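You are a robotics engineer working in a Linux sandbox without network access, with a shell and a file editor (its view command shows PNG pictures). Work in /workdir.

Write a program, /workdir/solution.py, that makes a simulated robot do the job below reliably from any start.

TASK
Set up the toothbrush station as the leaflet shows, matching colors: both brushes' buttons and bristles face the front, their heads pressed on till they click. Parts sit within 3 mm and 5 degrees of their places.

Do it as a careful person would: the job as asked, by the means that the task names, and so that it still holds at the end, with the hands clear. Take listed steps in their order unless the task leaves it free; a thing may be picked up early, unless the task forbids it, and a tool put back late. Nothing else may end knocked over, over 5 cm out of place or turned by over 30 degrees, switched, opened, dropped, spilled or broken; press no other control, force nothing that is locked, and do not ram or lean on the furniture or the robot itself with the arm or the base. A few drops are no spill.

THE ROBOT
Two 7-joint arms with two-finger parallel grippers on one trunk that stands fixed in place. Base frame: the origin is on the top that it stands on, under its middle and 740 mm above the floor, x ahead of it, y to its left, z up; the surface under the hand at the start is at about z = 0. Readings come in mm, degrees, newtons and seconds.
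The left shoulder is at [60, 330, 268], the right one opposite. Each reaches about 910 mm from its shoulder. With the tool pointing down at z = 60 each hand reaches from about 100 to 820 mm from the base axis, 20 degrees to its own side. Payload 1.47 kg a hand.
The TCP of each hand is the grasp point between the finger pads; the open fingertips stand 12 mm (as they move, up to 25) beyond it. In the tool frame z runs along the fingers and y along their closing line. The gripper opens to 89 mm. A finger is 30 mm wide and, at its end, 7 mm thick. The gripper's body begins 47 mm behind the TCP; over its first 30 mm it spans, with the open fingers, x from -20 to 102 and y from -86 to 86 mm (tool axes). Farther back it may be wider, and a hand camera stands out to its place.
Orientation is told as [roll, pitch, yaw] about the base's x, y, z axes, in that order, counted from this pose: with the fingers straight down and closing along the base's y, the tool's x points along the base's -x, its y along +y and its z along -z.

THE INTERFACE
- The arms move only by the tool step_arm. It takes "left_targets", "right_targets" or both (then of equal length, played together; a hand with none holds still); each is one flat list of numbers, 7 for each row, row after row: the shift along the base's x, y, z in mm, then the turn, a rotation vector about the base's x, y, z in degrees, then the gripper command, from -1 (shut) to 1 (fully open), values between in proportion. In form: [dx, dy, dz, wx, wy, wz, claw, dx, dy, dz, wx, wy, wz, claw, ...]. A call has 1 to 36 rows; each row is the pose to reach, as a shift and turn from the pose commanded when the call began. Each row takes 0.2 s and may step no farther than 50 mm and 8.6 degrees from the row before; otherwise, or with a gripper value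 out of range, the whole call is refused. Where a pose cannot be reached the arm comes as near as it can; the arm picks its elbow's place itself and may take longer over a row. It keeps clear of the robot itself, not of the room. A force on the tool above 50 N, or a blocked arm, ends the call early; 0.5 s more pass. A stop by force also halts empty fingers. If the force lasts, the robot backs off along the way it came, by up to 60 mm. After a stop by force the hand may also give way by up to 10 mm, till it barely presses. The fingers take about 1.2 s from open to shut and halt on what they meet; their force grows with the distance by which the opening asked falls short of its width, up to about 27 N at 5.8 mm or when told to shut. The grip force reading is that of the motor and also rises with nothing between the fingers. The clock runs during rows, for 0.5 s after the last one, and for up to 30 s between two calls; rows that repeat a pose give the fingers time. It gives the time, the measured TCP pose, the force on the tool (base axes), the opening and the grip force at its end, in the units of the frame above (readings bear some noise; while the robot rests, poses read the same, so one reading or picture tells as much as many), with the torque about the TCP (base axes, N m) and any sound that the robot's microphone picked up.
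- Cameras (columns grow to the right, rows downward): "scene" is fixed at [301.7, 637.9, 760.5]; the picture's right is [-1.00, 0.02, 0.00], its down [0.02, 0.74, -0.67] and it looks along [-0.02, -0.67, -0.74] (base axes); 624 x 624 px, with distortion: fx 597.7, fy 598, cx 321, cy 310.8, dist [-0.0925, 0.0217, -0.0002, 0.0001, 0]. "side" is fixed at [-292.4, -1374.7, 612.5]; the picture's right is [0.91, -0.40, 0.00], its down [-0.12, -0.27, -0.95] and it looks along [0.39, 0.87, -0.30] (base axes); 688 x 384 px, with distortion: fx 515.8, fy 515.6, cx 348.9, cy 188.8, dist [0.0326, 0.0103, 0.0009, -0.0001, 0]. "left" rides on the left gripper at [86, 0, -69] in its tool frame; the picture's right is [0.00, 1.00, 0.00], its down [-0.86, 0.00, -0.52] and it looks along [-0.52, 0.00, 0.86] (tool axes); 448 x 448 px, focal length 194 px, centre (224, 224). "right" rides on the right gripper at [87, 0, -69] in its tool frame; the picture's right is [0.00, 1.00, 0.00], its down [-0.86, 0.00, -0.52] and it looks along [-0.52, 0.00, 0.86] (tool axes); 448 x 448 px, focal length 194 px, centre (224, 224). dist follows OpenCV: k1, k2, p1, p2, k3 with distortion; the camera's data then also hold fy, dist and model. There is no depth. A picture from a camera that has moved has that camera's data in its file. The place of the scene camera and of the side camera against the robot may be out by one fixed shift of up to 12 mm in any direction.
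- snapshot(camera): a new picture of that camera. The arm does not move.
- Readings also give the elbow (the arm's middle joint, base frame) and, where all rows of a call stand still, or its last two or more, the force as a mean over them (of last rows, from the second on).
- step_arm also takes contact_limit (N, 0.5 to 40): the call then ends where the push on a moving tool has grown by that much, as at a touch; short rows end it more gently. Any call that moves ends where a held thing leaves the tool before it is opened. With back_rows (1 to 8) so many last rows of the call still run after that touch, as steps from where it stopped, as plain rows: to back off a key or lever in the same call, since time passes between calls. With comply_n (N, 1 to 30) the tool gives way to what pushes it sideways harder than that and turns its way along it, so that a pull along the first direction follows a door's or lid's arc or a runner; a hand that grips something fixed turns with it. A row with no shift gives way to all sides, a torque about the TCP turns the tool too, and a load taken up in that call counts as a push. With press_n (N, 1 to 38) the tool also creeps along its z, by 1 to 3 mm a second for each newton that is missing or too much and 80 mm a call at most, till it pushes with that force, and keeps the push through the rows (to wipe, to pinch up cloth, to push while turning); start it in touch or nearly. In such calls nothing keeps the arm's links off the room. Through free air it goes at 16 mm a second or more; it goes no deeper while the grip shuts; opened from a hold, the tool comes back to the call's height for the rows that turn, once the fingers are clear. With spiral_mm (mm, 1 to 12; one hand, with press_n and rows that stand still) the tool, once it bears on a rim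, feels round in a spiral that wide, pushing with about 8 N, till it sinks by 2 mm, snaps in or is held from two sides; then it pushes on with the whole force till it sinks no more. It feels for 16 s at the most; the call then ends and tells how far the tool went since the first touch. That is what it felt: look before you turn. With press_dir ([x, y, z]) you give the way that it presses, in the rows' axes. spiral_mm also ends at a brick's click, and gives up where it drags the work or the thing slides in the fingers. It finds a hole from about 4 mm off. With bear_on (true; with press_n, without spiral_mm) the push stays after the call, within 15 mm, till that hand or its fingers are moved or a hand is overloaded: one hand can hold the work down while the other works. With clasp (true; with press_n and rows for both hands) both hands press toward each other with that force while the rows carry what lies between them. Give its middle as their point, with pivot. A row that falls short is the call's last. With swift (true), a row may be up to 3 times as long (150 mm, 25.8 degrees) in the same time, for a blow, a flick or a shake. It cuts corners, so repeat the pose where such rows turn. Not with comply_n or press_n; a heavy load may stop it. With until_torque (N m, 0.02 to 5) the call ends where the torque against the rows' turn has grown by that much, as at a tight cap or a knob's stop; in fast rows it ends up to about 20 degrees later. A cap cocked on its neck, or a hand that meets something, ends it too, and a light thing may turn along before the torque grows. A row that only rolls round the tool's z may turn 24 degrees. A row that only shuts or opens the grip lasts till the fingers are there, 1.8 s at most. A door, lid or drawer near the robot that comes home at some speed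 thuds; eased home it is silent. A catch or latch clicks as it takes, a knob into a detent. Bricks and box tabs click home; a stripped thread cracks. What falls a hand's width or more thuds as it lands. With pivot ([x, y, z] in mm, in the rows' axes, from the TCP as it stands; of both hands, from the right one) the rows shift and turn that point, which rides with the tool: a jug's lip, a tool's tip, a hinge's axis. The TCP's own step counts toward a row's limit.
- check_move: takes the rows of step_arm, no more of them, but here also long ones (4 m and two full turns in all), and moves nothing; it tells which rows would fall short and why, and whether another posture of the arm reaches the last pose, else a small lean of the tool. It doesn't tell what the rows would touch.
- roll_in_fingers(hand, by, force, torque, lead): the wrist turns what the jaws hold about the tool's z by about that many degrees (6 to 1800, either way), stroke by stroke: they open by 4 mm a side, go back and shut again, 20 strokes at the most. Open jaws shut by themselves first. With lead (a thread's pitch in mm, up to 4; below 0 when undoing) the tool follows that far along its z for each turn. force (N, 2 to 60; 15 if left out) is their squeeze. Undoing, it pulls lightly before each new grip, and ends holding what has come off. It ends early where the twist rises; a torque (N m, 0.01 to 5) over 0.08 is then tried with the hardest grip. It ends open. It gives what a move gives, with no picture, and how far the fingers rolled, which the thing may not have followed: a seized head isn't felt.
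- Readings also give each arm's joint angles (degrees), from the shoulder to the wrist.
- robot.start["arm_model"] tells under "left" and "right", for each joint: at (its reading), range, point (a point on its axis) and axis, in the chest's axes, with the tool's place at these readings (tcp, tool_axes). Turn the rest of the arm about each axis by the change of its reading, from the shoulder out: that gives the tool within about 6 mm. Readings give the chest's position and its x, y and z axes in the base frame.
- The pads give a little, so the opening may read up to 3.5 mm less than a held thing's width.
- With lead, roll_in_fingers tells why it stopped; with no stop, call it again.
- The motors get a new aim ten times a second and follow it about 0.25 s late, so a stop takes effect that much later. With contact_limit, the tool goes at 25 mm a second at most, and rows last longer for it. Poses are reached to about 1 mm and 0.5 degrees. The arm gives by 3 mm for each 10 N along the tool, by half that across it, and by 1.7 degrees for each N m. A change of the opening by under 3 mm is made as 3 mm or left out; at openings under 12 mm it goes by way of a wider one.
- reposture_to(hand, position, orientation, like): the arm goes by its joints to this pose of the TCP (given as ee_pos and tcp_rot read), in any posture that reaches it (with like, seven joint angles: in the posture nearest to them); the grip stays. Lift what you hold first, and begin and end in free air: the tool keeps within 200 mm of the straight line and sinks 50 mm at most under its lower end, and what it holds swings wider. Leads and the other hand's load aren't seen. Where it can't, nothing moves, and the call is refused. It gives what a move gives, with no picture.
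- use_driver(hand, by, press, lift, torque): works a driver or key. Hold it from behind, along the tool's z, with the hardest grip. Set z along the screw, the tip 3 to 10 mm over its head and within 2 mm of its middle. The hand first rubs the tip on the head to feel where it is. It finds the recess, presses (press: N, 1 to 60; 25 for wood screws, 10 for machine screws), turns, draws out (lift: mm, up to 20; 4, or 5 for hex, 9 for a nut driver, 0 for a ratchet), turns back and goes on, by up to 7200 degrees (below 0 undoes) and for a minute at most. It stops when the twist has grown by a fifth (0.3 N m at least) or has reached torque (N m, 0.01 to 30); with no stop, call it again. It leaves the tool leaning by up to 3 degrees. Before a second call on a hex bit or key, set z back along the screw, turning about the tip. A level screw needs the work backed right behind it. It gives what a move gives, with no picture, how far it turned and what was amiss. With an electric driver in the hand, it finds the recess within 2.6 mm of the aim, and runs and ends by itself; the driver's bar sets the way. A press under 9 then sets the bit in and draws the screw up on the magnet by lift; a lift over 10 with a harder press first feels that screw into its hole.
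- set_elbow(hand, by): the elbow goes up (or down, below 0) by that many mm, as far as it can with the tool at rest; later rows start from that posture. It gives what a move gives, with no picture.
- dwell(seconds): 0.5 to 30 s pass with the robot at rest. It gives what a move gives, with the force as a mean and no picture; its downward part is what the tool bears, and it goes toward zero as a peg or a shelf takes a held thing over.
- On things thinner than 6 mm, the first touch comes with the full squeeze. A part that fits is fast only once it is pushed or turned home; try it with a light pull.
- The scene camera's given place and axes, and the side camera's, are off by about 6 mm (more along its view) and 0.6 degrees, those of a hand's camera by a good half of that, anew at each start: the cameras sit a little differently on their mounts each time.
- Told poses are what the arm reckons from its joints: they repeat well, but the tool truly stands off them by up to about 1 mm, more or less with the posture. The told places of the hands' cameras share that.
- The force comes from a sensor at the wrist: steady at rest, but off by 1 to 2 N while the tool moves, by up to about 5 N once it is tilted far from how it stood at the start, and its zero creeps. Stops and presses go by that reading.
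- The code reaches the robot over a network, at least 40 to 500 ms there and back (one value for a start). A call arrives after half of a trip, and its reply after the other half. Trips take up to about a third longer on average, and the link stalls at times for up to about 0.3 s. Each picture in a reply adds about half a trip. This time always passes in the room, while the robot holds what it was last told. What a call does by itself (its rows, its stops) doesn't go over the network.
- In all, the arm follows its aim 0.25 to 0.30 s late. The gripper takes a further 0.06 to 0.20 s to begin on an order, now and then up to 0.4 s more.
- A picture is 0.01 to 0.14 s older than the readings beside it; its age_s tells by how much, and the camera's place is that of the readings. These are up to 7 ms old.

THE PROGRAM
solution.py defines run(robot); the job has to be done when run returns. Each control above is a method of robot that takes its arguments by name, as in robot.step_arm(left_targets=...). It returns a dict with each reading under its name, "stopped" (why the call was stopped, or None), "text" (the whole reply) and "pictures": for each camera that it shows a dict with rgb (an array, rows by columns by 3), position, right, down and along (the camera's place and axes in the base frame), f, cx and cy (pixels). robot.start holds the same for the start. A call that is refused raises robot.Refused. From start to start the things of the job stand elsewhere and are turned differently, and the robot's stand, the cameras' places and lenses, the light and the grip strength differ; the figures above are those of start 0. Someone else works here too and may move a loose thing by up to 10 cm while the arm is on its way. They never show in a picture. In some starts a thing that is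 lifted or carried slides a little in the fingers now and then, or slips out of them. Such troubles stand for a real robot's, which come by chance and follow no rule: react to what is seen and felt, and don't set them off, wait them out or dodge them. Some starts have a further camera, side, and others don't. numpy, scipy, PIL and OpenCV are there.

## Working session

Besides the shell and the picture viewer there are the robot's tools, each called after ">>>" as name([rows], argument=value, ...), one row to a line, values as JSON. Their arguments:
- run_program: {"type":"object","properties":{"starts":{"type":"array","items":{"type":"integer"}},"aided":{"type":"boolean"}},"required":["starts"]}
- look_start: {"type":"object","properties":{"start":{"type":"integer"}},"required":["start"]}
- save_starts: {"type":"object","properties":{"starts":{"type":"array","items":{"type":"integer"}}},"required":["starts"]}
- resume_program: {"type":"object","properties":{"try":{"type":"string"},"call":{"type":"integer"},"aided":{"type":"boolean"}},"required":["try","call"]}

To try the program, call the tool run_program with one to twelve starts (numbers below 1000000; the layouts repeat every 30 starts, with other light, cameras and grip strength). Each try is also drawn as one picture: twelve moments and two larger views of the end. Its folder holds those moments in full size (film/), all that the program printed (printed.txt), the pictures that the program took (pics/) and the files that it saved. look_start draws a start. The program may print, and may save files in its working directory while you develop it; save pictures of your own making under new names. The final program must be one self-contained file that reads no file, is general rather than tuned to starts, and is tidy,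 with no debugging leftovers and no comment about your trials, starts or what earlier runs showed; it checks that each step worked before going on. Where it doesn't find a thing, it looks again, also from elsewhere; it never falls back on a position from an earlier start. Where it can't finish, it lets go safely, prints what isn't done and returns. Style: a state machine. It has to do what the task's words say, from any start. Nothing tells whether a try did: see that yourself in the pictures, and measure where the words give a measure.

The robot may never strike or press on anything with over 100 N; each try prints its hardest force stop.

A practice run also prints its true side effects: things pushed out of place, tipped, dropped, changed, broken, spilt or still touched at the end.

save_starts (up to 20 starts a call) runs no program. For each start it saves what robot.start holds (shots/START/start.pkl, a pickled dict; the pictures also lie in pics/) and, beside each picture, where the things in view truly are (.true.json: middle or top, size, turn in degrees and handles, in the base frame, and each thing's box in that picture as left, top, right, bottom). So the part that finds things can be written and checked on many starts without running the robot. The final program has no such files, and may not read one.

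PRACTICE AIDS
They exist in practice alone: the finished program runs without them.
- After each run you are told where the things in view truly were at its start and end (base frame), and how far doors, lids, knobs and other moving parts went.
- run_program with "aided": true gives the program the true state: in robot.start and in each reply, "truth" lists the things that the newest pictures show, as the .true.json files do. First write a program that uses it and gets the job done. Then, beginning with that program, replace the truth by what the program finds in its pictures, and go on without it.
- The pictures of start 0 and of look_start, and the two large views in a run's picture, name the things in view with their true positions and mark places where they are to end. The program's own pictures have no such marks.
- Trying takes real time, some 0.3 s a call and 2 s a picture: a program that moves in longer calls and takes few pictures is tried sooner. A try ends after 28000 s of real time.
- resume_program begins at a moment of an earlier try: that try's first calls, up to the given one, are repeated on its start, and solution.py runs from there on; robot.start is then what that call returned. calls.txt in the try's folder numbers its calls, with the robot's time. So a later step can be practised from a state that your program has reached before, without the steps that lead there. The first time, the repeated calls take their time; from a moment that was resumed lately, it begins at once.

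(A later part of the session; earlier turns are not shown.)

```bash
cd /workdir; ls; wc -l src/*; cat src/a_geom.py src/b_things.py
```

```text
dev
pics
runs
shots
solution.py
src
start0
summ.py
   192 src/a_geom.py
   193 src/b_things.py
   426 src/c_sight.py
   313 src/d_scene.py
   158 src/e_arms.py
   398 src/f_plan.py
   446 src/g_job.py
  2126 total
"""Sets up the toothbrush station: a state machine over two arms, guided by the hand cameras."""
import heapq
import itertools
import re
from collections import Counter, namedtuple
from contextlib import suppress
from functools import cached_property, lru_cache, partial

import cv2
import numpy as np
from scipy.spatial.transform import Rotation

# ---------------------------------------------------------------------- poses (4 x 4; mm and degrees)

X, Y, Z = np.eye(3)
SAME = np.eye(4)


def pose(at=(0, 0, 0), turn=(0, 0, 0)):
    """A pose from a place and a rotation vector."""
    out = np.eye(4)
    out[:3, :3] = cv2.Rodrigues(np.radians(np.array(turn, float)))[0]
    out[:3, 3] = at
    return out


def spin(axis, angle):
    return pose(turn=axis * angle)


def raised(p, by):
    return pose(Z * by) @ p


def backed(p, by):
    return p @ pose(-Z * by)


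def inverse(p):
    out = np.eye(4)
    out[:3, :3] = p[:3, :3].T
    out[:3, 3] = -p[:3, :3].T @ p[:3, 3]
    return out


def apply(p, points):
    return np.asarray(points, float) @ p[:3, :3].T + p[:3, 3]


def unit(v):
    return v / np.maximum(np.linalg.norm(v, axis=-1, keepdims=True), 1e-9)


def turn_between(a, b):
    """The rotation vector, in base axes, that takes pose a's axes to pose b's."""
    return Rotation.from_matrix(b[:3, :3] @ a[:3, :3].T).as_rotvec(degrees=True)


def angle_between(a, b):
    return float(np.linalg.norm(turn_between(a, b)))


def distance(a, b):
    return float(np.linalg.norm(a[:3, 3] - b[:3, 3]))


def blend(a, b, share):
    out = pose(turn=turn_between(a, b) * share) @ a
    out[:3, 3] = a[:3, 3] + (b[:3, 3] - a[:3, 3]) * share
    return out


def lean(p):
    """The angle of a pose's z from straight up."""
    return float(np.degrees(np.arccos(np.clip(p[2, 2], -1, 1))))


def lean_and_yaw(p):
    """Splits a pose's turn into a yaw and the level rotation vector that then tips it."""
    tip = unit(np.cross(Z, p[:3, 2])) * lean(p)
    level = pose(turn=-tip) @ p
    return tip, float(np.degrees(np.arctan2(level[1, 0], level[0, 0])))


def upright(p):
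    return pose(p[:3, 3], Z * lean_and_yaw(p)[1])


def nearest_turn(angle, to=0.0):
    return to + (angle - to + 180) % 360 - 180


DOWN = spin(Y, 180)


def tool_pose(at, yaw=0.0, pitch=0.0, roll=0.0):
    return pose(at) @ spin(Z, yaw) @ spin(Y, pitch) @ spin(X, roll) @ DOWN


# ---------------------------------------------------------------------- convex solids

class Solid:
    """A convex solid lofted through a stack of outlines, with sample points along its edges."""

    def __init__(self, rings, material, step=2.0):
        rings = np.array(rings, float)
        k, n, _ = rings.shape
        self.rings, self.material, self.corners = rings, material, rings.reshape(-1, 3)
        self.middle = self.corners.mean(0)
        self.radius = np.linalg.norm(self.corners - self.middle, axis=1).max()
        ahead = np.roll(rings, -1, axis=1)
        sides = np.cross(ahead[:-1] - rings[:-1], rings[1:] - rings[:-1]).reshape(-1, 3)
        caps = [np.cross(r - r.mean(0), a - r.mean(0)).sum(0) for r, a in zip(rings[[0, -1]], ahead[[0, -1]])]
        anchors = np.vstack([rings[:-1].reshape(-1, 3), rings[0, :1], rings[-1, :1]])
        normals = unit(np.vstack([sides, caps]))
        self.normals = normals * np.sign(((anchors - self.middle) * normals).sum(1))[:, None]
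        self.offsets = (anchors * self.normals).sum(1)
        side = np.arange((k - 1) * n).reshape(k - 1, n)
        layers = np.vstack([np.full(n, side.size), side, np.full(n, side.size + 1)])
        starts = np.vstack([self.corners, rings[:-1].reshape(-1, 3)])
        spans = np.vstack([ahead.reshape(-1, 3), rings[1:].reshape(-1, 3)]) - starts
        faces = np.vstack([np.stack([layers[:-1].ravel(), layers[1:].ravel()], 1),
                           np.stack([side.ravel(), np.roll(side, 1, axis=1).ravel()], 1)])
        counts = np.maximum(1, np.round(np.linalg.norm(spans, axis=1) / step)).astype(int)
        edge = np.repeat(np.arange(len(counts)), counts)
        share = np.concatenate([(np.arange(c) + 0.5) / c for c in counts])
        self.points = starts[edge] + spans[edge] * share[:, None]
        self.spans = spans[edge] / counts[edge, None]
        self.faces = faces[edge]
        self.sharp = (self.normals[self.faces[:, 0]] * self.normals[self.faces[:, 1]]).sum(1) < 0.6

    def outline(self, eye):
        """Which edge samples lie on the silhouette or on a crease that faces the eye.

        The glossy grey faces mirror the board at a glancing angle, and then count as turned away.
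        """
        glance = 0.3 * np.linalg.norm(eye - self.middle) * (self.material == "grey")
        front = (self.normals @ eye - self.offsets > glance)[self.faces]
        return (front[:, 0] != front[:, 1]) | (self.sharp & front[:, 0])

    def hit(self, eye, rays):
        """How far along each unit ray the solid begins (inf where it is missed)."""
        depth = np.full(len(rays), np.inf)
        to = self.middle - eye
        near = np.flatnonzero(to @ to - (rays @ to) ** 2 < self.radius ** 2)
        if len(near):
            rate = rays[near] @ self.normals.T
            at = (self.offsets - self.normals @ eye) / np.where(rate == 0, 1e-12, rate)
            enter = np.where(rate < 0, at, -np.inf).max(1)
            leave = np.where(rate >= 0, at, np.inf).min(1)
            depth[near] = np.where((enter < leave) & (enter > 0), enter, np.inf)
        return depth

    def room(self, points):
        """A lower bound of each point's distance from the solid (below 0 inside)."""
        return (points @ self.normals.T - self.offsets).max(1)

    def skin(self, count):
        """Points spread over the surface, and their outward normals."""
        rings = np.vstack([self.rings[:1] * 0 + self.rings[0].mean(0), self.rings,
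                           self.rings[:1] * 0 + self.rings[-1].mean(0)])
        ahead = np.roll(rings, -1, axis=1)
        triangles = np.concatenate([np.stack([rings[:-1], ahead[:-1], rings[1:]], 2),
                                    np.stack([ahead[1:], rings[1:], ahead[:-1]], 2)]).reshape(-1, 3, 3)
        areas = np.linalg.norm(np.cross(triangles[:, 1] - triangles[:, 0], triangles[:, 2] - triangles[:, 0]), axis=1)
        chosen = np.searchsorted(np.cumsum(areas) / areas.sum(), (np.arange(count) + 0.5) / count)
        shares = np.random.default_rng(0).dirichlet(np.ones(3), count)
        points = (triangles[chosen] * shares[:, :, None]).sum(1)
        return points, self.normals[(points @ self.normals.T - self.offsets).argmax(1)]


def lathe(profile, material, place=SAME, sides=32):
    """A solid of revolution about z from (z, radius) pairs."""
    angles = np.arange(sides) * 2 * np.pi / sides
    grow = 2 / (1 + np.cos(np.pi / sides))
    rings = [np.stack([r * grow * np.cos(angles), r * grow * np.sin(angles), np.full(sides, z)], 1)
             for z, r in profile]
    return Solid(apply(place, rings), material)


def block(xs, ys, zs, material, corner=0.0, place=SAME, step=2.0):
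    """A box whose edges along z are rounded by corner."""
    outline = [(xs[i] + corner * (np.cos(a) + 1 - 2 * i), ys[j] + corner * (np.sin(a) + 1 - 2 * j))
               for quarter, (i, j) in enumerate([(1, 1), (0, 1), (0, 0), (1, 0)])
               for a in np.radians(90 * quarter + np.linspace(0, 90, 6 if corner else 1))]
    return Solid(apply(place, [[(x, y, z) for x, y in outline] for z in zs]), material, step)


def wedge(*layers):
    """A solid of the gripper through level rectangles, each given as (z, xs, ys)."""
    return Solid([[(xs[1], ys[1], z), (xs[0], ys[1], z), (xs[0], ys[0], z), (xs[1], ys[0], z)]
                  for z, xs, ys in layers], "hidden", step=50)


# ---------------------------------------------------------------------- the things and the gripper
# A part's own frame has its origin at its foot, x to its back, y to its left and z up.

BOARD_TOP = 8.0
STANDING = 8.5
BOARD_HALF = np.array([160.0, 390.0])
BASE_TOP = 26.0

# Where the fingers may take a part: a point midway between them, the width there, how far the tips go past the
# point, the yaws of the hand that are allowed (None: any), a cost, and whether the pads square it by flat faces.
Hold = namedtuple("Hold", "at width depth yaws cost flat", defaults=[False])

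# Where a part belongs: on what, its place there, the way in, that way's length past the mouth, from how
# far out the part starts along it, and how high above its resting place it goes in.
Seat = namedtuple("Seat", "on at way length hover lift", defaults=[0])


class Thing:
    """A rigid thing, searched for by its first solid in steps of grain.

    Its pose is in the base frame, or in the tool's frame while an arm holds it. A thing that is round has no
    face; one that is round but for a button or bristles has these as its mark. Sand marks a timer's lower end,
    and only the taper tells a cup's ends apart.
    """

    def __init__(self, name, solids, grain, holds=(), seat=None, faced=True, mark=None, sand=None, tapered=False):
        self.name, self.solids, self.holds, self.seat = name, solids, holds, seat
        self.faced, self.mark, self.sand, self.tapered = faced, mark, sand, tapered
        self.key, self.grain, self.lit = solids[0], grain, [solid for solid in solids if solid.material == "lit"]
        self.corners, self.bulk = np.vstack([s.corners for s in solids]), max(solids, key=lambda s: s.radius)
        self.low, self.high = self.corners.min(0), self.corners.max(0)
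        self.middle = self.pivot = (self.low + self.high) / 2
        self.pose = self.holder = None
        self.placed = self.clicked = self.mark_seen = False

    @property
    def clicks(self):
        """Whether it is a push fit on another part."""
        return self.seat.on.seat is not None

    @property
    def slides(self):
        """Whether it goes into its seat from the side."""
        return not self.seat.way[2]

    @property
    def see_through(self):
        return self.key.material == "lid"

    @property
    def centre(self):
        return apply(self.pose, self.middle)

    @property
    def reversed(self):
        """Its pose when turned end for end where it rests."""
        if abs(self.pose[2, 2]) > 0.7:
            return self.pose @ pose(2 * self.middle) @ spin(Y, 180)
        return pose(self.centre) @ spin(Z, 180) @ pose(-self.centre) @ self.pose

    @lru_cache(None)
    def cloud(self):
        """Surface points a few millimetres apart."""
        points = np.vstack([s.points for s in self.solids] + [s.skin(int(s.radius ** 2) + 20)[0] for s in self.solids])
        return points[np.unique(np.round(points / max(4.0, self.grain * 0.7)), axis=0, return_index=True)[1]]

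    @lru_cache(None)
    def probes(self, only=None):
        """Surface points that show, with their normals and tints: all over the thing, or only on one solid."""
        found, solids = [], [only] if only else [s for s in self.solids if s.material not in ("lit", "tube")]
        for solid in solids:
            points, normals = solid.skin(max(32, 160 // len(solids), int(2 * solid.radius)))
            bare = np.all([other.room(points + normals * 0.5) > 0 for other in self.solids], axis=0)
            tints = np.full(bare.sum(), TINT_OF[MATERIALS.index(solid.material)], np.int32)
            found.append((points[bare].astype(np.float32), normals[bare].astype(np.float32), tints))
        return [np.concatenate(column) for column in zip(*found)]


def make_walls(board):
    """What stands round the board and is kept clear of: the table, the leaflet, and what lies past either end."""
    x, y = BOARD_HALF
    walls = [wedge((-100, (-900, 900), (-900, 900)), (-BOARD_TOP, (-900, 900), (-900, 900))),
             wedge((-100, (-x, x), (-y, y)), (0, (-x, x), (-y, y))),
             wedge((-BOARD_TOP, (x + 16, x + 400), (-260, 260)), (265, (x + 150, x + 400), (-260, 260)))]
    walls += [wedge((-BOARD_TOP, (-x, x + 400), sorted((side * (y + 12), side * 900))),
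                    (80, (-x, x + 400), sorted((side * (y + 70), side * 900)))) for side in (1, -1)]
    return [Solid(apply(board.pose, wall.rings), "hidden", step=500) for wall in walls]


def make_board():
    return Thing("board", [block((-160, 160), (-390, 390), (-BOARD_TOP, 0), "board", 12, step=8)], 24)


def make_base():
    solids = [lathe([(BASE_TOP, 18.5), (48, 18.5)], colour, pose((-18, y, 0)))
              for colour, y in (("pink", -30), ("blue", 30))]
    solids += [block((-50, 50), (-130, 130), (0, BASE_TOP), "grey", 15),
               block((-50.05, -49), (-46.2, 46.2), (4.2, 19), "black"),
               lathe([(BASE_TOP, 15), (42, 15)], "white", pose((31, 0, 0)))]
    solids += [lathe([(BASE_TOP, 25), (30, 25), (34, 23)], "white", pose((0, y, 0))) for y in (92, -92)]
    for colour, y in (("green", -80), ("yellow", -104)):
        solids += [lathe([(33, 9.3), (34.1, 9.3)], colour, pose((0, y, 0)), 16),
                   lathe([(34, 2.5), (48, 2.5), (50, 1)], "white", pose((0, y, 0)), 8)]
    return Thing("base", solids, 8)


def make_drawer(base):
    tray, plate, knob = ((0, 72.4), (-44.7, 44.7)), ((-4, 0), (-50, 50)), ((-24, -4), (-8, 8))
    solids = [block(*tray, (0, 11.9), "white", 3), block(*plate, (0, 18.4), "white"), block(*knob, (0, 17.9), "white")]
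    rim = [((69.4, 72.4), (-42, 42)), ((2, 70), (41.7, 44.7)), ((2, 70), (-44.7, -41.7))]
    solids += [block(*face, (z - 0.1, z), "lit") for face, z in [(plate, 18.5), (knob, 18)] + [(r, 12) for r in rim]]
    holds = [Hold(at, 16, depth, (yaw,), cost + yaw / 60, True)
             for at, depth, cost in (((-22.5, 0, 10), 7, 0), ((-20, 0, 9), 3, 2)) for yaw in (0, 180)]
    holds += [Hold((34.2, y, 8), 76.4, 5, (90, -90), 6) for y in (27, -27)]
    return Thing("drawer", solids, 8, holds, Seat(base, (-50, 0, 4.2), X, 72.4, 90, 1.8))


def make_timer(base):
    solids = [lathe([(71, 11), (80, 11)], "orange"), lathe([(0, 11), (9, 11)], "orange"),
              lathe([(9, 9.8), (71, 9.8)], "tube")]
    holds = [Hold((0, 0, 68), 21.6, 15, None, 0), Hold((0, 0, 45), 21.6, 10, None, 2),
             Hold((0, 0, 14), 21.6, 12, None, 3)]
    return Thing("sand timer", solids, 4, holds, Seat(base, (31, 0, BASE_TOP), -Z, 16, 46), faced=False, sand=16 * Z)


def make_head(colour, seat):
    solids = [block((-11, -2.3), (-4, 4), (59.5, 76), colour),
              lathe([(0, 6.3), (1, 6.9), (10, 6.9)], colour, sides=16),
              lathe([(10, 7), (24, 7), (36, 4.6)], "white", sides=16),
              lathe([(36, 4.6), (54.5, 3.2)], "white", sides=16),
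              block((-2.3, 2.6), (-5.3, 5.3), (54.5, 77.5), "white", 1.5)]
    holds = [Hold((-4.2, 0, 68), 14, 11, (90, -90), 0, True), Hold((0, 0, 16), 14, 6, None, 32)]
    return Thing(colour + " head", solids, 3, holds, seat, mark=solids[0])


def make_cover(base):
    solids = [lathe([(90, 28.4), (93.5, 28.2), (95.5, 26.5)], "lid"), lathe([(0, 28.9), (90, 28.9)], "glass"),
              lathe([(96, 8.4), (99, 9.3), (106.8, 9.3), (109, 8), (110, 4.5)], "white", sides=16)]
    holds = [Hold((0, 0, 104), 18, 6, None, 0), Hold((0, 0, 72), 58, 12, None, 6)]
    return Thing("cover", solids, 4, holds, Seat(base, (0, -92, BASE_TOP), -Z, 8, 110), faced=False)


def make_cup(base):
    holds = [Hold((0, 0, 68), 53.5, 12, None, 0), Hold((0, 0, 48), 54.5, 12, None, 2),
             Hold((0, 0, 16), 56, 12, None, 3)]
    return Thing("cup", [lathe([(0, 28.3), (78.5, 25.9), (80, 24.4)], "red")], 8, holds,
                 Seat(base, (0, 92, BASE_TOP), -Z, 8, 36), faced=False, tapered=True)


def make_handle(colour, base, y):
    button = pose((0, 0, 103.1), (0, -90, 0))
    solids = [lathe([(85, 14), (110, 13.25), (139.6, 10.95), (146.6, 6.3)], colour),
              lathe([(0, 13), (2, 14), (85, 14)], "white"),
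              lathe([(146.6, 2.5), (162.4, 2.5), (165, 1)], "steel", sides=8),
              lathe([(12, 5.1), (14.6, 5.1)], "white", button, 16)]
    holds = [Hold((0, 0, 128), 24.4, 13, (0, 15, -15, 30, -30), 0), Hold((0, 0, 128), 24.4, 13, None, 13),
             Hold((0, 0, 66), 28, 8, None, 14)]
    return Thing(colour + " handle", solids, 5, holds, Seat(base, (-18, y, BASE_TOP), -Z, 22, 50),
                 mark=lathe([(14, 3.2), (14.6, 3.2)], "white", button, 16))


def make_parts(base):
    """The parts in the leaflet's order."""
    pink, blue = make_handle("pink", base, -30), make_handle("blue", base, 30)
    spares = [make_head(colour, Seat(base, (0, y, 34), -Z, 16, 42)) for colour, y in (("yellow", -104), ("green", -80))]
    heads = [make_head(colour, Seat(handle, (0, 0, 146.6), -Z, 18.4, 44))
             for colour, handle in (("blue", blue), ("pink", pink))]
    return [make_drawer(base), make_timer(base), *spares, make_cover(base), make_cup(base), pink, blue, *heads]


def tip_reach(gap):
    """How far the fingertips stand beyond the TCP at this opening."""
    return float(np.sqrt(55 ** 2 - (gap / 2 - 8.9) ** 2) - 30)


@lru_cache(None)
def gripper(gap):
    """The hand's solids in the tool frame, for an opening in whole millimetres."""
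    tip, half, elbow, wide, link = tip_reach(gap), gap / 2, 53 + 0.4 * gap, (-15, 15), (-17, 17)
    solids = []
    for side in (1, -1):
        def across(inner, outer):
            return sorted((side * inner, side * outer))
        solids += [wedge((tip - 6, wide, across(half, half + 7)), (tip, wide, across(half, half + 7))),
                   wedge((tip - 38, wide, across(half, half + 12)), (tip - 6, wide, across(half, half + 12))),
                   wedge((tip - 58, link, across(half, elbow)), (tip - 38, link, across(half, half + 18))),
                   wedge((-70, link, across(10, elbow)), (tip - 58, link, across(half, elbow)))]
    return solids + [wedge((-130, (-37, 37), (-52, 52)), (-47, (-26.5, 26.5), (-52, 52))),
                     wedge((-120, (-60, -30), (-25, 25)), (-75, (-60, -30), (-25, 25))),
                     wedge((-130, (30, 108), (-16, 16)), (-96, (30, 108), (-16, 16)), (-58, (68, 108), (-16, 16))),
                     lathe([(-300, 62), (-170, 62), (-130, 48)], "hidden", sides=8)]
```

```bash
cd /workdir; cat src/c_sight.py
```

```text
# ---------------------------------------------------------------------- pictures

# Each material's log brightness, log red/green and log blue/green, counted from the board's.
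# The first ten are told apart by their tint; the rest count as white.
COLOURS = {
    "white": (0.1, 0.135, 0.08), "board": (0, 0, 0), "glass": (-0.25, 0.0, 0.06), "lid": (-0.1, 0.05, 0.125),
    "red": (-0.85, 1.05, -0.06), "orange": (-0.5, 0.62, -0.55), "blue": (-0.85, -0.29, 0.6),
    "pink": (-0.55, 0.69, 0.31), "green": (-0.55, -0.36, -0.44), "yellow": (-0.25, 0.28, -0.78),
    "table": (0.25, 0.17, -0.02), "grey": (-0.6, 0.14, 0.14), "black": (-1.8, 0.13, 0.13),
    "steel": (-0.5, 0.15, 0.09), "tube": (-0.2, 0.06, 0.12), "lit": (0.95, 0.135, 0.08), "hidden": (0, 0, 0),
}
SPREADS = (0.05, 0.027, 0.027, 0.03, 0.09, 0.09, 0.1, 0.08, 0.07, 0.08)
MATERIALS = list(COLOURS)
PALETTE = np.array([COLOURS[m] for m in MATERIALS])
TINTS = len(SPREADS)
TINT_OF = np.array([m if m < TINTS else 0 for m in range(len(MATERIALS))])
WHITE, BOARD, GLASS, LID, TUBE, TABLE, HIDDEN = map(MATERIALS.index, "white board glass lid tube table hidden".split())


def colour_features(rgb):
    log = np.log(np.maximum(rgb, 0) + 10.0)
    return np.stack([log.mean(-1), log[..., 0] - log[..., 1], log[..., 2] - log[..., 1]], -1)


def board_colour(rgb, guess):
    """The tint of the board: the common one nearest to the guess or, with no guess, the greenest common one."""
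    features = colour_features(rgb[::3, ::3]).reshape(-1, 3)
    tints = features[(features[:, 0] > 4) & (abs(features[:, 1] - features[:, 2]) < 0.6), 1:]
    tint = guess if guess is not None else np.median(tints[np.argsort(tints.sum(1))[:len(tints) // 8]], 0)
    for _ in range(4):
        near = tints[np.linalg.norm(tints - tint, axis=1) < 0.05]
        if len(near) < 1500:
            break
        tint = near.mean(0)
    return tint


def tint_shares(rgb, balance):
    """For each tint, how likely each pixel shows it. Strong colours may be paler or deeper than listed."""
    from_white = colour_features(rgb)[..., 1:] - (balance + PALETTE[0, 1:]).astype(np.float32)
    red, blue = np.moveaxis(from_white, -1, 0) * np.clip((252 - rgb.min(-1)) / 25, 0, 1)
    likes = []
    for (a, b), spread in zip((PALETTE[:TINTS, 1:] - PALETTE[0, 1:]).tolist(), SPREADS):
        strength = a * a + b * b
        share = np.clip((red * a + blue * b) / strength, 0.45, 1.4) if strength > 0.1 else 1
        miss = ((red - share * a) ** 2 + (blue - share * b) ** 2) / spread ** 2
        likes.append(np.square(np.square(np.square(1 / (1 + miss / 12)))) * (0.2 if strength > 0.1 else 1))
    shares = np.array(likes) / (sum(likes) + 1e-4)
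    shares[[GLASS, LID]] = shares[GLASS] + shares[LID] + 0.35 * shares[WHITE]
    shares[GLASS] += 0.25 * shares[BOARD]
    return shares


class Camera:
    """What is learnt about a hand's camera: how it truly sits on its mount, its colour cast and its exposure."""

    def __init__(self):
        self.mount, self.balance, self.burnt_shares = np.zeros(6), None, []

    @property
    def is_dazzled(self):
        """Whether much of its pictures is burnt out."""
        return bool(sum(self.burnt_shares) > 0.15 * len(self.burnt_shares))

    @property
    def leeway(self):
        """How many times worse than usual a match in its pictures may be."""
        return 2 if self.is_dazzled else 1


class View:
    """A picture from a hand's camera, taken with the tool at a known pose.

    Hands gives each hand's solids and tool pose by its name. Where a dazzled camera is at its limit, it tells little.
    """

    def __init__(self, camera, picture, tool, hands):
        self.camera, self.tool, self.hands = camera, tool, hands
        self.rgb = picture["rgb"].astype(np.float32)
        self.size = np.array(self.rgb.shape[1::-1])
        self.focal, self.centre = float(picture["f"]), np.array([picture["cx"], picture["cy"]]) - 0.5
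        self.told = pose(picture["position"])
        self.told[:3, :3] = Rotation.from_matrix(
            np.array([picture["right"], picture["down"], picture["along"]]).T).as_matrix()
        self.sway = np.zeros(4)
        self.balance = camera.balance = board_colour(self.rgb, camera.balance)
        camera.burnt_shares.append((self.rgb.min(-1) > 248).mean())
        self.burnt = (cv2.blur(self.rgb.max(-1), (3, 3)) > 248) & camera.is_dazzled

    @property
    def pose(self):
        return self.told @ pose(self.camera.mount[:3] + self.sway[:3], self.camera.mount[3:])

    @cached_property
    def tints(self):
        return tint_shares(cv2.GaussianBlur(self.rgb, (0, 0), 0.7), self.balance)

    def frame_of(self, thing):
        """The frame in which a thing's pose is kept."""
        return self.hands[thing.holder.name][1] if thing.holder else SAME

    def pixels(self, local):
        return self.centre + self.focal * local[..., :2] / np.maximum(local[..., 2:], 1)

    def colours(self, pixels):
        flat = pixels.reshape(len(pixels), -1, 2).astype(np.float32)
        found = cv2.remap(self.rgb, flat[..., 0], flat[..., 1], cv2.INTER_CUBIC, borderMode=cv2.BORDER_REPLICATE)
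        return found.reshape(*pixels.shape[:-1], 3)

    def cast(self, pixels, things):
        """What should show at these pixels: its distance, its material and its solid's id."""
        rays = unit(np.hstack([(pixels - self.centre) / self.focal, np.ones((len(pixels), 1))]))
        depth, material, solid_id = np.full(len(rays), np.inf), np.full(len(rays), TABLE), np.zeros(len(rays), int)
        eye = self.pose
        for solids, place in *self.hands.values(), *((t.solids, self.frame_of(t) @ t.pose) for t in things):
            local = inverse(place) @ eye
            turned = rays @ local[:3, :3].T
            for solid in solids:
                found = solid.hit(local[:3, 3], turned)
                nearer = found < depth
                depth[nearer], material[nearer], solid_id[nearer] = (
                    found[nearer], MATERIALS.index(solid.material), id(solid))
        return depth, material, solid_id


# ---------------------------------------------------------------------- fitting outlines to edges

# The visible edge samples of a thing in a view: the points, how a shift of each moves it across its edge
# (camera axes), its miss in pixels, its length, its clearness, the step in brightness and the outward side.
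Edges = namedtuple("Edges", "points slopes miss length clear step outward")


def expected_edges(view, thing, things):
    """The samples of a thing's outline that should show, with the change of colour across each."""
    place = inverse(view.pose) @ view.frame_of(thing) @ thing.pose
    eye = inverse(place)[:3, 3]
    chosen = [(s, s.outline(eye)) for s in thing.solids]
    points = apply(place, np.vstack([s.points[shows] for s, shows in chosen]))
    spans = np.vstack([s.spans[shows] for s, shows in chosen]) @ place[:3, :3].T
    owner = np.concatenate([np.full(shows.sum(), id(s)) for s, shows in chosen])
    at, along = view.pixels(points), view.pixels(points + spans / 2) - view.pixels(points - spans / 2)
    keep = (at > 5).all(1) & (at < view.size - 6).all(1) & (points[:, 2] > 20) & (np.hypot(*along.T) > 0.2)
    points, owner, at, along = points[keep], owner[keep], at[keep], along[keep]
    across = unit(along[:, ::-1] * (-1, 1))
    depth, material, solid = (column.reshape(4, -1) for column in view.cast(
        np.vstack([at + across * step for step in (-0.4, 0.4, -1.6, 1.6)]), things))
    own = solid[:2] == owner
    keep = own.any(0) & (own | (depth[:2] > np.linalg.norm(points, axis=1) - 2.5)).all(0)
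    keep &= (material[:2] == material[2:]).all(0) & (material != HIDDEN).all(0)
    keep &= (material[0] != material[1]) & (own | (material[:2] != GLASS)).all(0)
    change, outward = PALETTE[material[1]] - PALETTE[material[0]], 1.0 * own[0] - own[1]
    return points[keep], at[keep], along[keep], change[keep], outward[keep]


def find_edges(view, thing, things, reach):
    """Looks for each expected edge within reach pixels of where it should be."""
    points, at, along, change, outward = expected_edges(view, thing, things)
    if not len(points):
        return None
    length, along = np.minimum(np.hypot(*along.T), 3), unit(along)
    across, rows = along[:, ::-1] * (-1, 1), np.arange(len(at))
    steps = np.arange(-reach - 1, reach + 1.01, 0.25)
    lines = at[:, None] + steps[:, None] * across[:, None]
    profile = np.mean([view.colours(lines + side * along[:, None]) for side in (-0.8, 0, 0.8)], 0)
    features = colour_features(profile)
    rise = features[:, 8:] - features[:, :-8]
    tint = change[:, 1:] / np.maximum(np.linalg.norm(change[:, 1:], axis=1), 0.08)[:, None]
    score = (rise[..., 1:] * tint[:, None]).sum(-1) + np.where(
        abs(change[:, :1]) > 0.65, 0.5 * rise[..., 0] * np.sign(change[:, :1]), 0.2 * abs(rise[..., 0]))
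    best = (score * np.exp(-0.5 * (steps[4:-4] / reach) ** 2)).argmax(1)
    level = (profile * unit(profile[rows, best + 8] - profile[rows, best])[:, None]).sum(-1)
    steep, miss = np.maximum(level[:, 4:] - level[:, :-4], 0) ** 2 + 1e-9, steps[4:-4][best]
    for _ in range(4):
        weight = steep * np.exp(-0.5 * (steps[2:-2] - miss[:, None]) ** 2)
        miss = (weight * steps[2:-2]).sum(1) / weight.sum(1)
    slopes = np.column_stack([across, -(across * points[:, :2]).sum(1) / points[:, 2]]) * view.focal / points[:, 2:]
    clear = np.clip((score[rows, best] - 0.02) / 0.06, 0, 1)
    length *= np.where(view.burnt[tuple(at.round().astype(int).T[::-1])], np.maximum(clear, 0.2), 1)
    return Edges(points, slopes, miss, length, clear, np.tanh(2 * rise[rows, best, 0]), outward)


# How far a pose may be off, as shifts along and turns about the axes of the frame that it is kept in.
LEVEL = (10, 10, 0.5, 0.2, 0.2, 20)
ANYHOW = (10, 10, 4, 10, 10, 20)
MOUNT = (4, 4, 6, 0.4, 0.4, 0.4)
# A view may be off by a shift in mm; bright patches and whole things may look larger by some pixels.
SWAY = (0.5, 0.5, 0.5, 0.3)
SWELL = 0.25

Match = namedtuple("Match", "share length")


def edge_rates(view, thing, edges, part, unknowns):
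    """How each edge sample moves with the unknowns of a fit."""
    eye = inverse(view.frame_of(thing)) @ view.pose
    slopes, arms = edges.slopes @ eye[:3, :3].T, apply(eye, edges.points) - apply(thing.pose, thing.pivot)
    rates = np.zeros((len(slopes), unknowns))
    rates[:, part[thing]] = np.column_stack([slopes, np.radians(np.cross(arms, slopes)), edges.outward])
    rates[:, part[view]] = np.column_stack([-edges.slopes, edges.step])
    if view.camera in part:
        rates[:, part[view.camera]] = -np.hstack([edges.slopes, np.radians(np.cross(edges.points, edges.slopes))])
    return rates


def firmness_of(thing, sigmas):
    """How firmly a fit keeps to a pose. A faced thing may spin about its own axis as about the frame's z."""
    axis = np.r_[0, 0, 0, thing.pose[:3, 2], 0]
    firmness = np.linalg.inv(np.diag(np.square(sigmas)) + np.outer(axis, axis) * sigmas[5] ** 2)
    return firmness if thing.faced else firmness + 100 * np.outer(axis, axis)


def fit(doubts, views, things, cameras=(), reaches=(5, 3, 1.5)):
    """Shifts the things in doubts, and the mounts of these cameras, till the outlines lie on the edges.

    Gives for each thing the share of its outline that was found, and that outline's length in pixels.
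    """
    before = {thing: thing.pose for thing in doubts}
    sigmas = {thing: (*doubt, SWELL) for thing, doubt in doubts.items()}
    sigmas |= {camera: MOUNT for camera in cameras} | {view: SWAY for view in views}
    ends = np.cumsum([len(sigma) for sigma in sigmas.values()])
    part = {key: slice(end - len(sigma), end) for (key, sigma), end in zip(sigmas.items(), ends)}
    firmness = 1 / np.concatenate(list(sigmas.values())) ** 2
    for reach in reaches:
        seen = [(view, thing, find_edges(view, thing, things, reach)) for view in views for thing in doubts]
        seen = [(thing, edges, edge_rates(view, thing, edges, part, ends[-1]), edges.miss - view.sway[3] * edges.step)
                for view, thing, edges in seen if edges]
        drift = [np.r_[apply(t.pose, t.pivot) - apply(before[t], t.pivot), turn_between(before[t], t.pose), 0]
                 for t in doubts]
        tether, change = np.diag(firmness), np.zeros(ends[-1])
        for thing in doubts:
            tether[part[thing], part[thing]] = firmness_of(thing, sigmas[thing])
        homeward = -tether @ np.concatenate(drift + [c.mount for c in cameras] + [v.sway for v in views])
        for width in reach * np.array([0.8, 0.5, 0.35, 0.35]):
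            stiffness, pull = tether.copy(), homeward.copy()
            for _, edges, rates, miss in seen:
                weight = edges.length * edges.clear / (1 + ((miss - rates @ change) / width) ** 2) ** 2
                stiffness += rates.T @ (rates * weight[:, None])
                pull += rates.T @ (weight * miss)
            change = np.linalg.solve(stiffness, pull)
        for thing in doubts:
            place, step = apply(thing.pose, thing.pivot), change[part[thing]]
            thing.pose = pose(place + step[:3], step[3:6]) @ pose(-place) @ thing.pose
        for camera in cameras:
            camera.mount = camera.mount + change[part[camera]]
        for view in views:
            view.sway = view.sway + change[part[view]]
    tally = {thing: np.zeros(2) for thing in doubts}
    for thing, edges, rates, miss in seen:
        tally[thing] += (edges.length * edges.clear) @ (abs(miss - rates @ change) < 0.9), edges.length.sum()
    return {thing: Match(found / (length + 10), length) for thing, (found, length) in tally.items()}


# ---------------------------------------------------------------------- searching by colour

class Evidence:
    """Says how well poses of a thing agree with the colours in some views, beside the things known already."""
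    STRIDE = 3

    def __init__(self, views, known):
        self.views, self.layers = views, []
        for view in views:
            columns, rows = (np.arange(1, n + 2, self.STRIDE) for n in view.size)
            grid = np.stack(np.meshgrid(columns, rows), -1)
            depth, material, _ = (a.reshape(grid.shape[:2]) for a in view.cast(grid.reshape(-1, 2), known))
            self.layers.append((depth.astype(np.float32), np.where(material == HIDDEN, -1, TINT_OF[material])))

    def at(self, index, local, tint, cap=0.1):
        """From -1 to 1 for points in a view's camera frame: whether their pixels have this tint.

        It is no more than cap where what lies behind may have that tint too. Glass has its tint only over the board.
        """
        view, (depth, backdrop) = self.views[index], self.layers[index]
        x, y, z = local
        scale = np.float32(view.focal) / np.maximum(z, 1)
        u, v = (x * scale + np.float32(view.centre[0] + 0.5)), (y * scale + np.float32(view.centre[1] + 0.5))
        shows = (z > 20) & (u > 0) & (v > 0) & (u < view.size[0]) & (v < view.size[1])
        u, v = (u * shows).astype(np.int32), (v * shows).astype(np.int32)
        cell = v // self.STRIDE * depth.shape[1] + u // self.STRIDE
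        shows &= ((depth.take(cell) + 12) ** 2 > x * x + y * y + z * z) & ~view.burnt.take(v * view.size[0] + u)
        value, behind = 2 * view.tints.take((tint * view.size[1] + v) * view.size[0] + u) - 1, backdrop.take(cell)
        shows &= (behind != GLASS) & (behind != LID) | (tint <= LID)
        value = np.where(((tint == GLASS) | (tint == LID)) & (behind != BOARD), np.maximum(value, -0.3), value)
        return np.where((behind == tint) | (behind < 0), np.minimum(value, cap), value) * shows, shows

    def of_points(self, points, tint):
        return sum(self.at(i, apply(inverse(view.pose), points).T, tint)[0] for i, view in enumerate(self.views))

    def of_poses(self, thing, poses, only=None, of_mark=False):
        """For each pose, the summed evidence of the thing's probes and how many of them show."""
        points, normals, tints = thing.probes(only)
        total = count = 0
        for index, view in enumerate(self.views):
            places = (inverse(view.pose) @ view.frame_of(thing) @ poses).astype(np.float32)
            turns, shifts = places[:, :3, :3], places[:, :3, 3]
            turned = (turns.transpose(1, 0, 2).reshape(-1, 3) @ points.T).reshape(3, len(poses), -1)
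            local = turned + shifts.T[..., None]
            toward = -np.einsum("nij,ni->nj", turns, shifts) @ normals.T - (points * normals).sum(1)
            facing = toward > 0
            if of_mark:
                facing = np.maximum(toward / np.linalg.norm(local, axis=0) - 0.3, 0) / len(points)
            value, shows = self.at(index, local, tints, 1 if of_mark else 0.1)
            total, count = total + (value * facing).sum(1), count + (shows * facing).sum(1)
        return total, count

    def agreement(self, thing):
        total, count = self.of_poses(thing, thing.pose[None])
        return float(total[0] / (count[0] + 15))

    def denies(self, thing):
        """Whether the colours plainly speak against a thing's pose, both all over it and on its key solid."""
        tallies = [self.of_poses(thing, thing.pose[None], only) for only in (None, thing.key)]
        return all(count[0] > 20 and total[0] < -0.6 * count[0] for total, count in tallies)

    def climb(self, thing, spread, rounds=5):
        """Moves a thing to the best pose nearby; it may shift, and turn about its pivot, by about spread."""
        random, mean, spread = np.random.default_rng(0), np.zeros(6), np.array(spread, float)
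        about = apply(thing.pose, thing.pivot)
        for _ in range(rounds):
            tries = mean + spread * random.standard_normal((240, 6))
            tries[0] = mean
            poses = np.tile(SAME, (len(tries), 1, 1))
            poses[:, :3, :3] = Rotation.from_rotvec(tries[:, 3:], degrees=True).as_matrix()
            poses[:, :3, 3] = tries[:, :3] + about - poses[:, :3, :3] @ about
            best = tries[np.argsort(-self.of_poses(thing, poses @ thing.pose)[0])[:24]]
            mean, spread = best.mean(0), 0.8 * best.std(0) + 0.2 * spread
        thing.pose = pose(mean[:3] + about, mean[3:]) @ pose(-about) @ thing.pose

    def face(self, thing, gain=0):
        """Spins a thing about its own axis to where its mark shows best, if that is better by this gain.

        It gives how well the mark then shows: above 0 where it is seen, below 0 where it should show and doesn't.
        """
        poses = thing.pose @ np.array([spin(Z, angle) for angle in range(0, 360, 6)])
        scores = self.of_poses(thing, poses, thing.mark, of_mark=True)[0]
        scores = (2 * scores + np.roll(scores, 1) + np.roll(scores, -1)) / 4
        best = scores.argmax() if scores.max() >= max(scores[0] + gain, gain / 3) else 0
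        thing.pose = poses[best]
        return scores[best]

    def right_end(self, thing):
        """Turns a lying timer end over end if its sand shows at the other end."""
        poses = thing.pose, thing.reversed
        warmth = 0
        for view in self.views:
            pixels = view.pixels(apply(inverse(view.pose), [apply(place, thing.sand) for place in poses]))
            if (view.cast(pixels, [thing])[1] == TUBE).all() and ((pixels > 0) & (pixels < view.size)).all():
                warmth += np.diff(colour_features(view.colours(pixels)) @ (0, 1, -1))[0]
        thing.pose = poses[int(warmth > 0)]

    def improved(self, thing, guess):
        """The best pose near a guess."""
        thing.pose = guess
        rest = (0, 0, 0, 8 * thing.faced) if lean(guess) < 1 else (4, 10, 10, 10)
        self.climb(thing, (thing.grain, thing.grain, *rest))
        if thing.mark:
            self.face(thing)
        return thing.pose

    def line_guesses(self, thing, area, floor, count):
        """The level poses at which a thing's lit faces best match the lines that the views show at their height."""
        points, spans = np.vstack([s.points for s in thing.lit]), np.vstack([s.spans for s in thing.lit])
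        axes = [np.arange(low - 20, high + 20, 2.0) for low, high in zip(*area)]
        plane = np.stack(np.meshgrid(*axes, [floor + points[:, 2].mean()]), -1)[:, :, 0]
        lines = 0
        for view, (depth, _) in zip(self.views, self.layers):
            local = apply(inverse(view.pose), plane)
            pixels = view.pixels(local)
            light = colour_features(view.colours(pixels))[..., 0]
            rise = cv2.Sobel(light, -1, 1, 0) + 1j * cv2.Sobel(light, -1, 0, 1)
            shows = (local[..., 2] > 20) & (pixels > 2).all(-1) & (pixels < view.size - 3).all(-1)
            column, row = np.moveaxis((pixels * shows[..., None] + 0.5).astype(int) // self.STRIDE, -1, 0)
            shows &= depth[row, column] > np.linalg.norm(local, axis=-1)
            lines = lines - shows * rise ** 2 / (abs(rise) ** 2 + 0.3)
        lines = [cv2.GaussianBlur(part.astype(np.float32), (0, 0), 1.5) for part in (lines.real, lines.imag)]
        scores = []
        for yaw in range(0, 360, 5):
            cells = np.round(apply(spin(Z, yaw), points - thing.middle)[:, :2] / 2).astype(int) + 40
            stencil = np.zeros((81, 81), np.complex64)
            np.add.at(stencil, tuple(cells.T[::-1]), (apply(spin(Z, yaw), unit(spans)) @ (1, 1j, 0)) ** 2)
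            scores.append(cv2.filter2D(lines[0], -1, stencil.real) + cv2.filter2D(lines[1], -1, stencil.imag))
        scores, plane, found = np.array(scores)[:, 28:-28, 28:-28], plane[28:-28, 28:-28], []
        for _ in range(count):
            turn, row, column = np.unravel_index(scores.argmax(), scores.shape)
            found.append(pose((*plane[row, column, :2], floor), Z * 5 * turn) @ pose(-thing.middle * (1, 1, 0)))
            scores[np.arange(turn - 6, turn + 7) % 72, max(row - 8, 0):row + 9, max(column - 8, 0):column + 9] = -np.inf
        return found

    def colour_guesses(self, thing, area, floor, tilt, count):
        """The likeliest distinct poses of a thing that rests within an area, each with its score.

        A patch of the right colour counts for more the better it stands out from what is round it.
        """
        turns = resting_turns(thing, tilt)
        height = floor + np.median(turns[:, 2, :3] @ thing.key.middle + turns[:, 2, 3])
        grid = np.stack(np.meshgrid(*(np.arange(low, high, thing.grain) for low, high in zip(*area)), [height]), -1)
        likely = self.of_points(grid.reshape(-1, 3), TINT_OF[MATERIALS.index(thing.key.material)])
        likely, blur = likely.reshape(grid.shape[:2]), thing.key.radius / thing.grain / 3
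        likely = cv2.GaussianBlur(likely, (0, 0), blur) - 0.7 * cv2.GaussianBlur(likely, (0, 0), 4 * blur)
        peaks = np.flatnonzero(likely == cv2.dilate(likely, np.ones((5, 5))))
        peaks = peaks[np.argsort(-likely.ravel()[peaks])[:10 if len(turns) < 50 else 4]]
        around = np.array([(i, j, 0) for i in (-1, 0, 1) for j in (-1, 0, 1)]) * thing.grain
        places = (grid.reshape(-1, 3)[peaks, None] + around).reshape(-1, 3) * (1, 1, 0) + floor * Z
        poses = np.repeat(turns[None], len(places), 0)
        poses[..., :3, 3] += places[:, None]
        poses = poses.reshape(-1, 4, 4)
        scores = self.of_poses(thing, poses)[0] + 100 * likely.ravel()[peaks].repeat(len(around) * len(turns))
        found, marks = [], poses[:, :3, :3] @ thing.corners[::len(thing.corners) // 7].T + poses[:, :3, 3:]
        for _ in range(count):
            best = scores.argmax()
            found.append((scores[best], poses[best]))
            scores = np.where(np.linalg.norm(marks - marks[best], axis=1).mean(1) < 4 * thing.grain, -np.inf, scores)
        return found


def resting_turns(thing, tilt):
    """Ways for a thing to rest on z = 0 at this tilt, with its key solid over the origin."""
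    if tilt in (0, 180):
        turns = [spin(Z, yaw) @ spin(Y, tilt) for yaw in range(0, 360, 15 if thing.faced else 360)]
    else:
        turns = [spin(Z, way) @ spin(Y, tilt) @ spin(Z, yaw)
                 for way in range(0, 360, 15) for yaw in range(0, 360, 90 if thing.faced else 360)]
    for turn in turns:
        turn[:3, 3] = *-apply(turn, thing.key.middle)[:2], -apply(turn, thing.corners)[:, 2].min()
    return np.array(turns)
```

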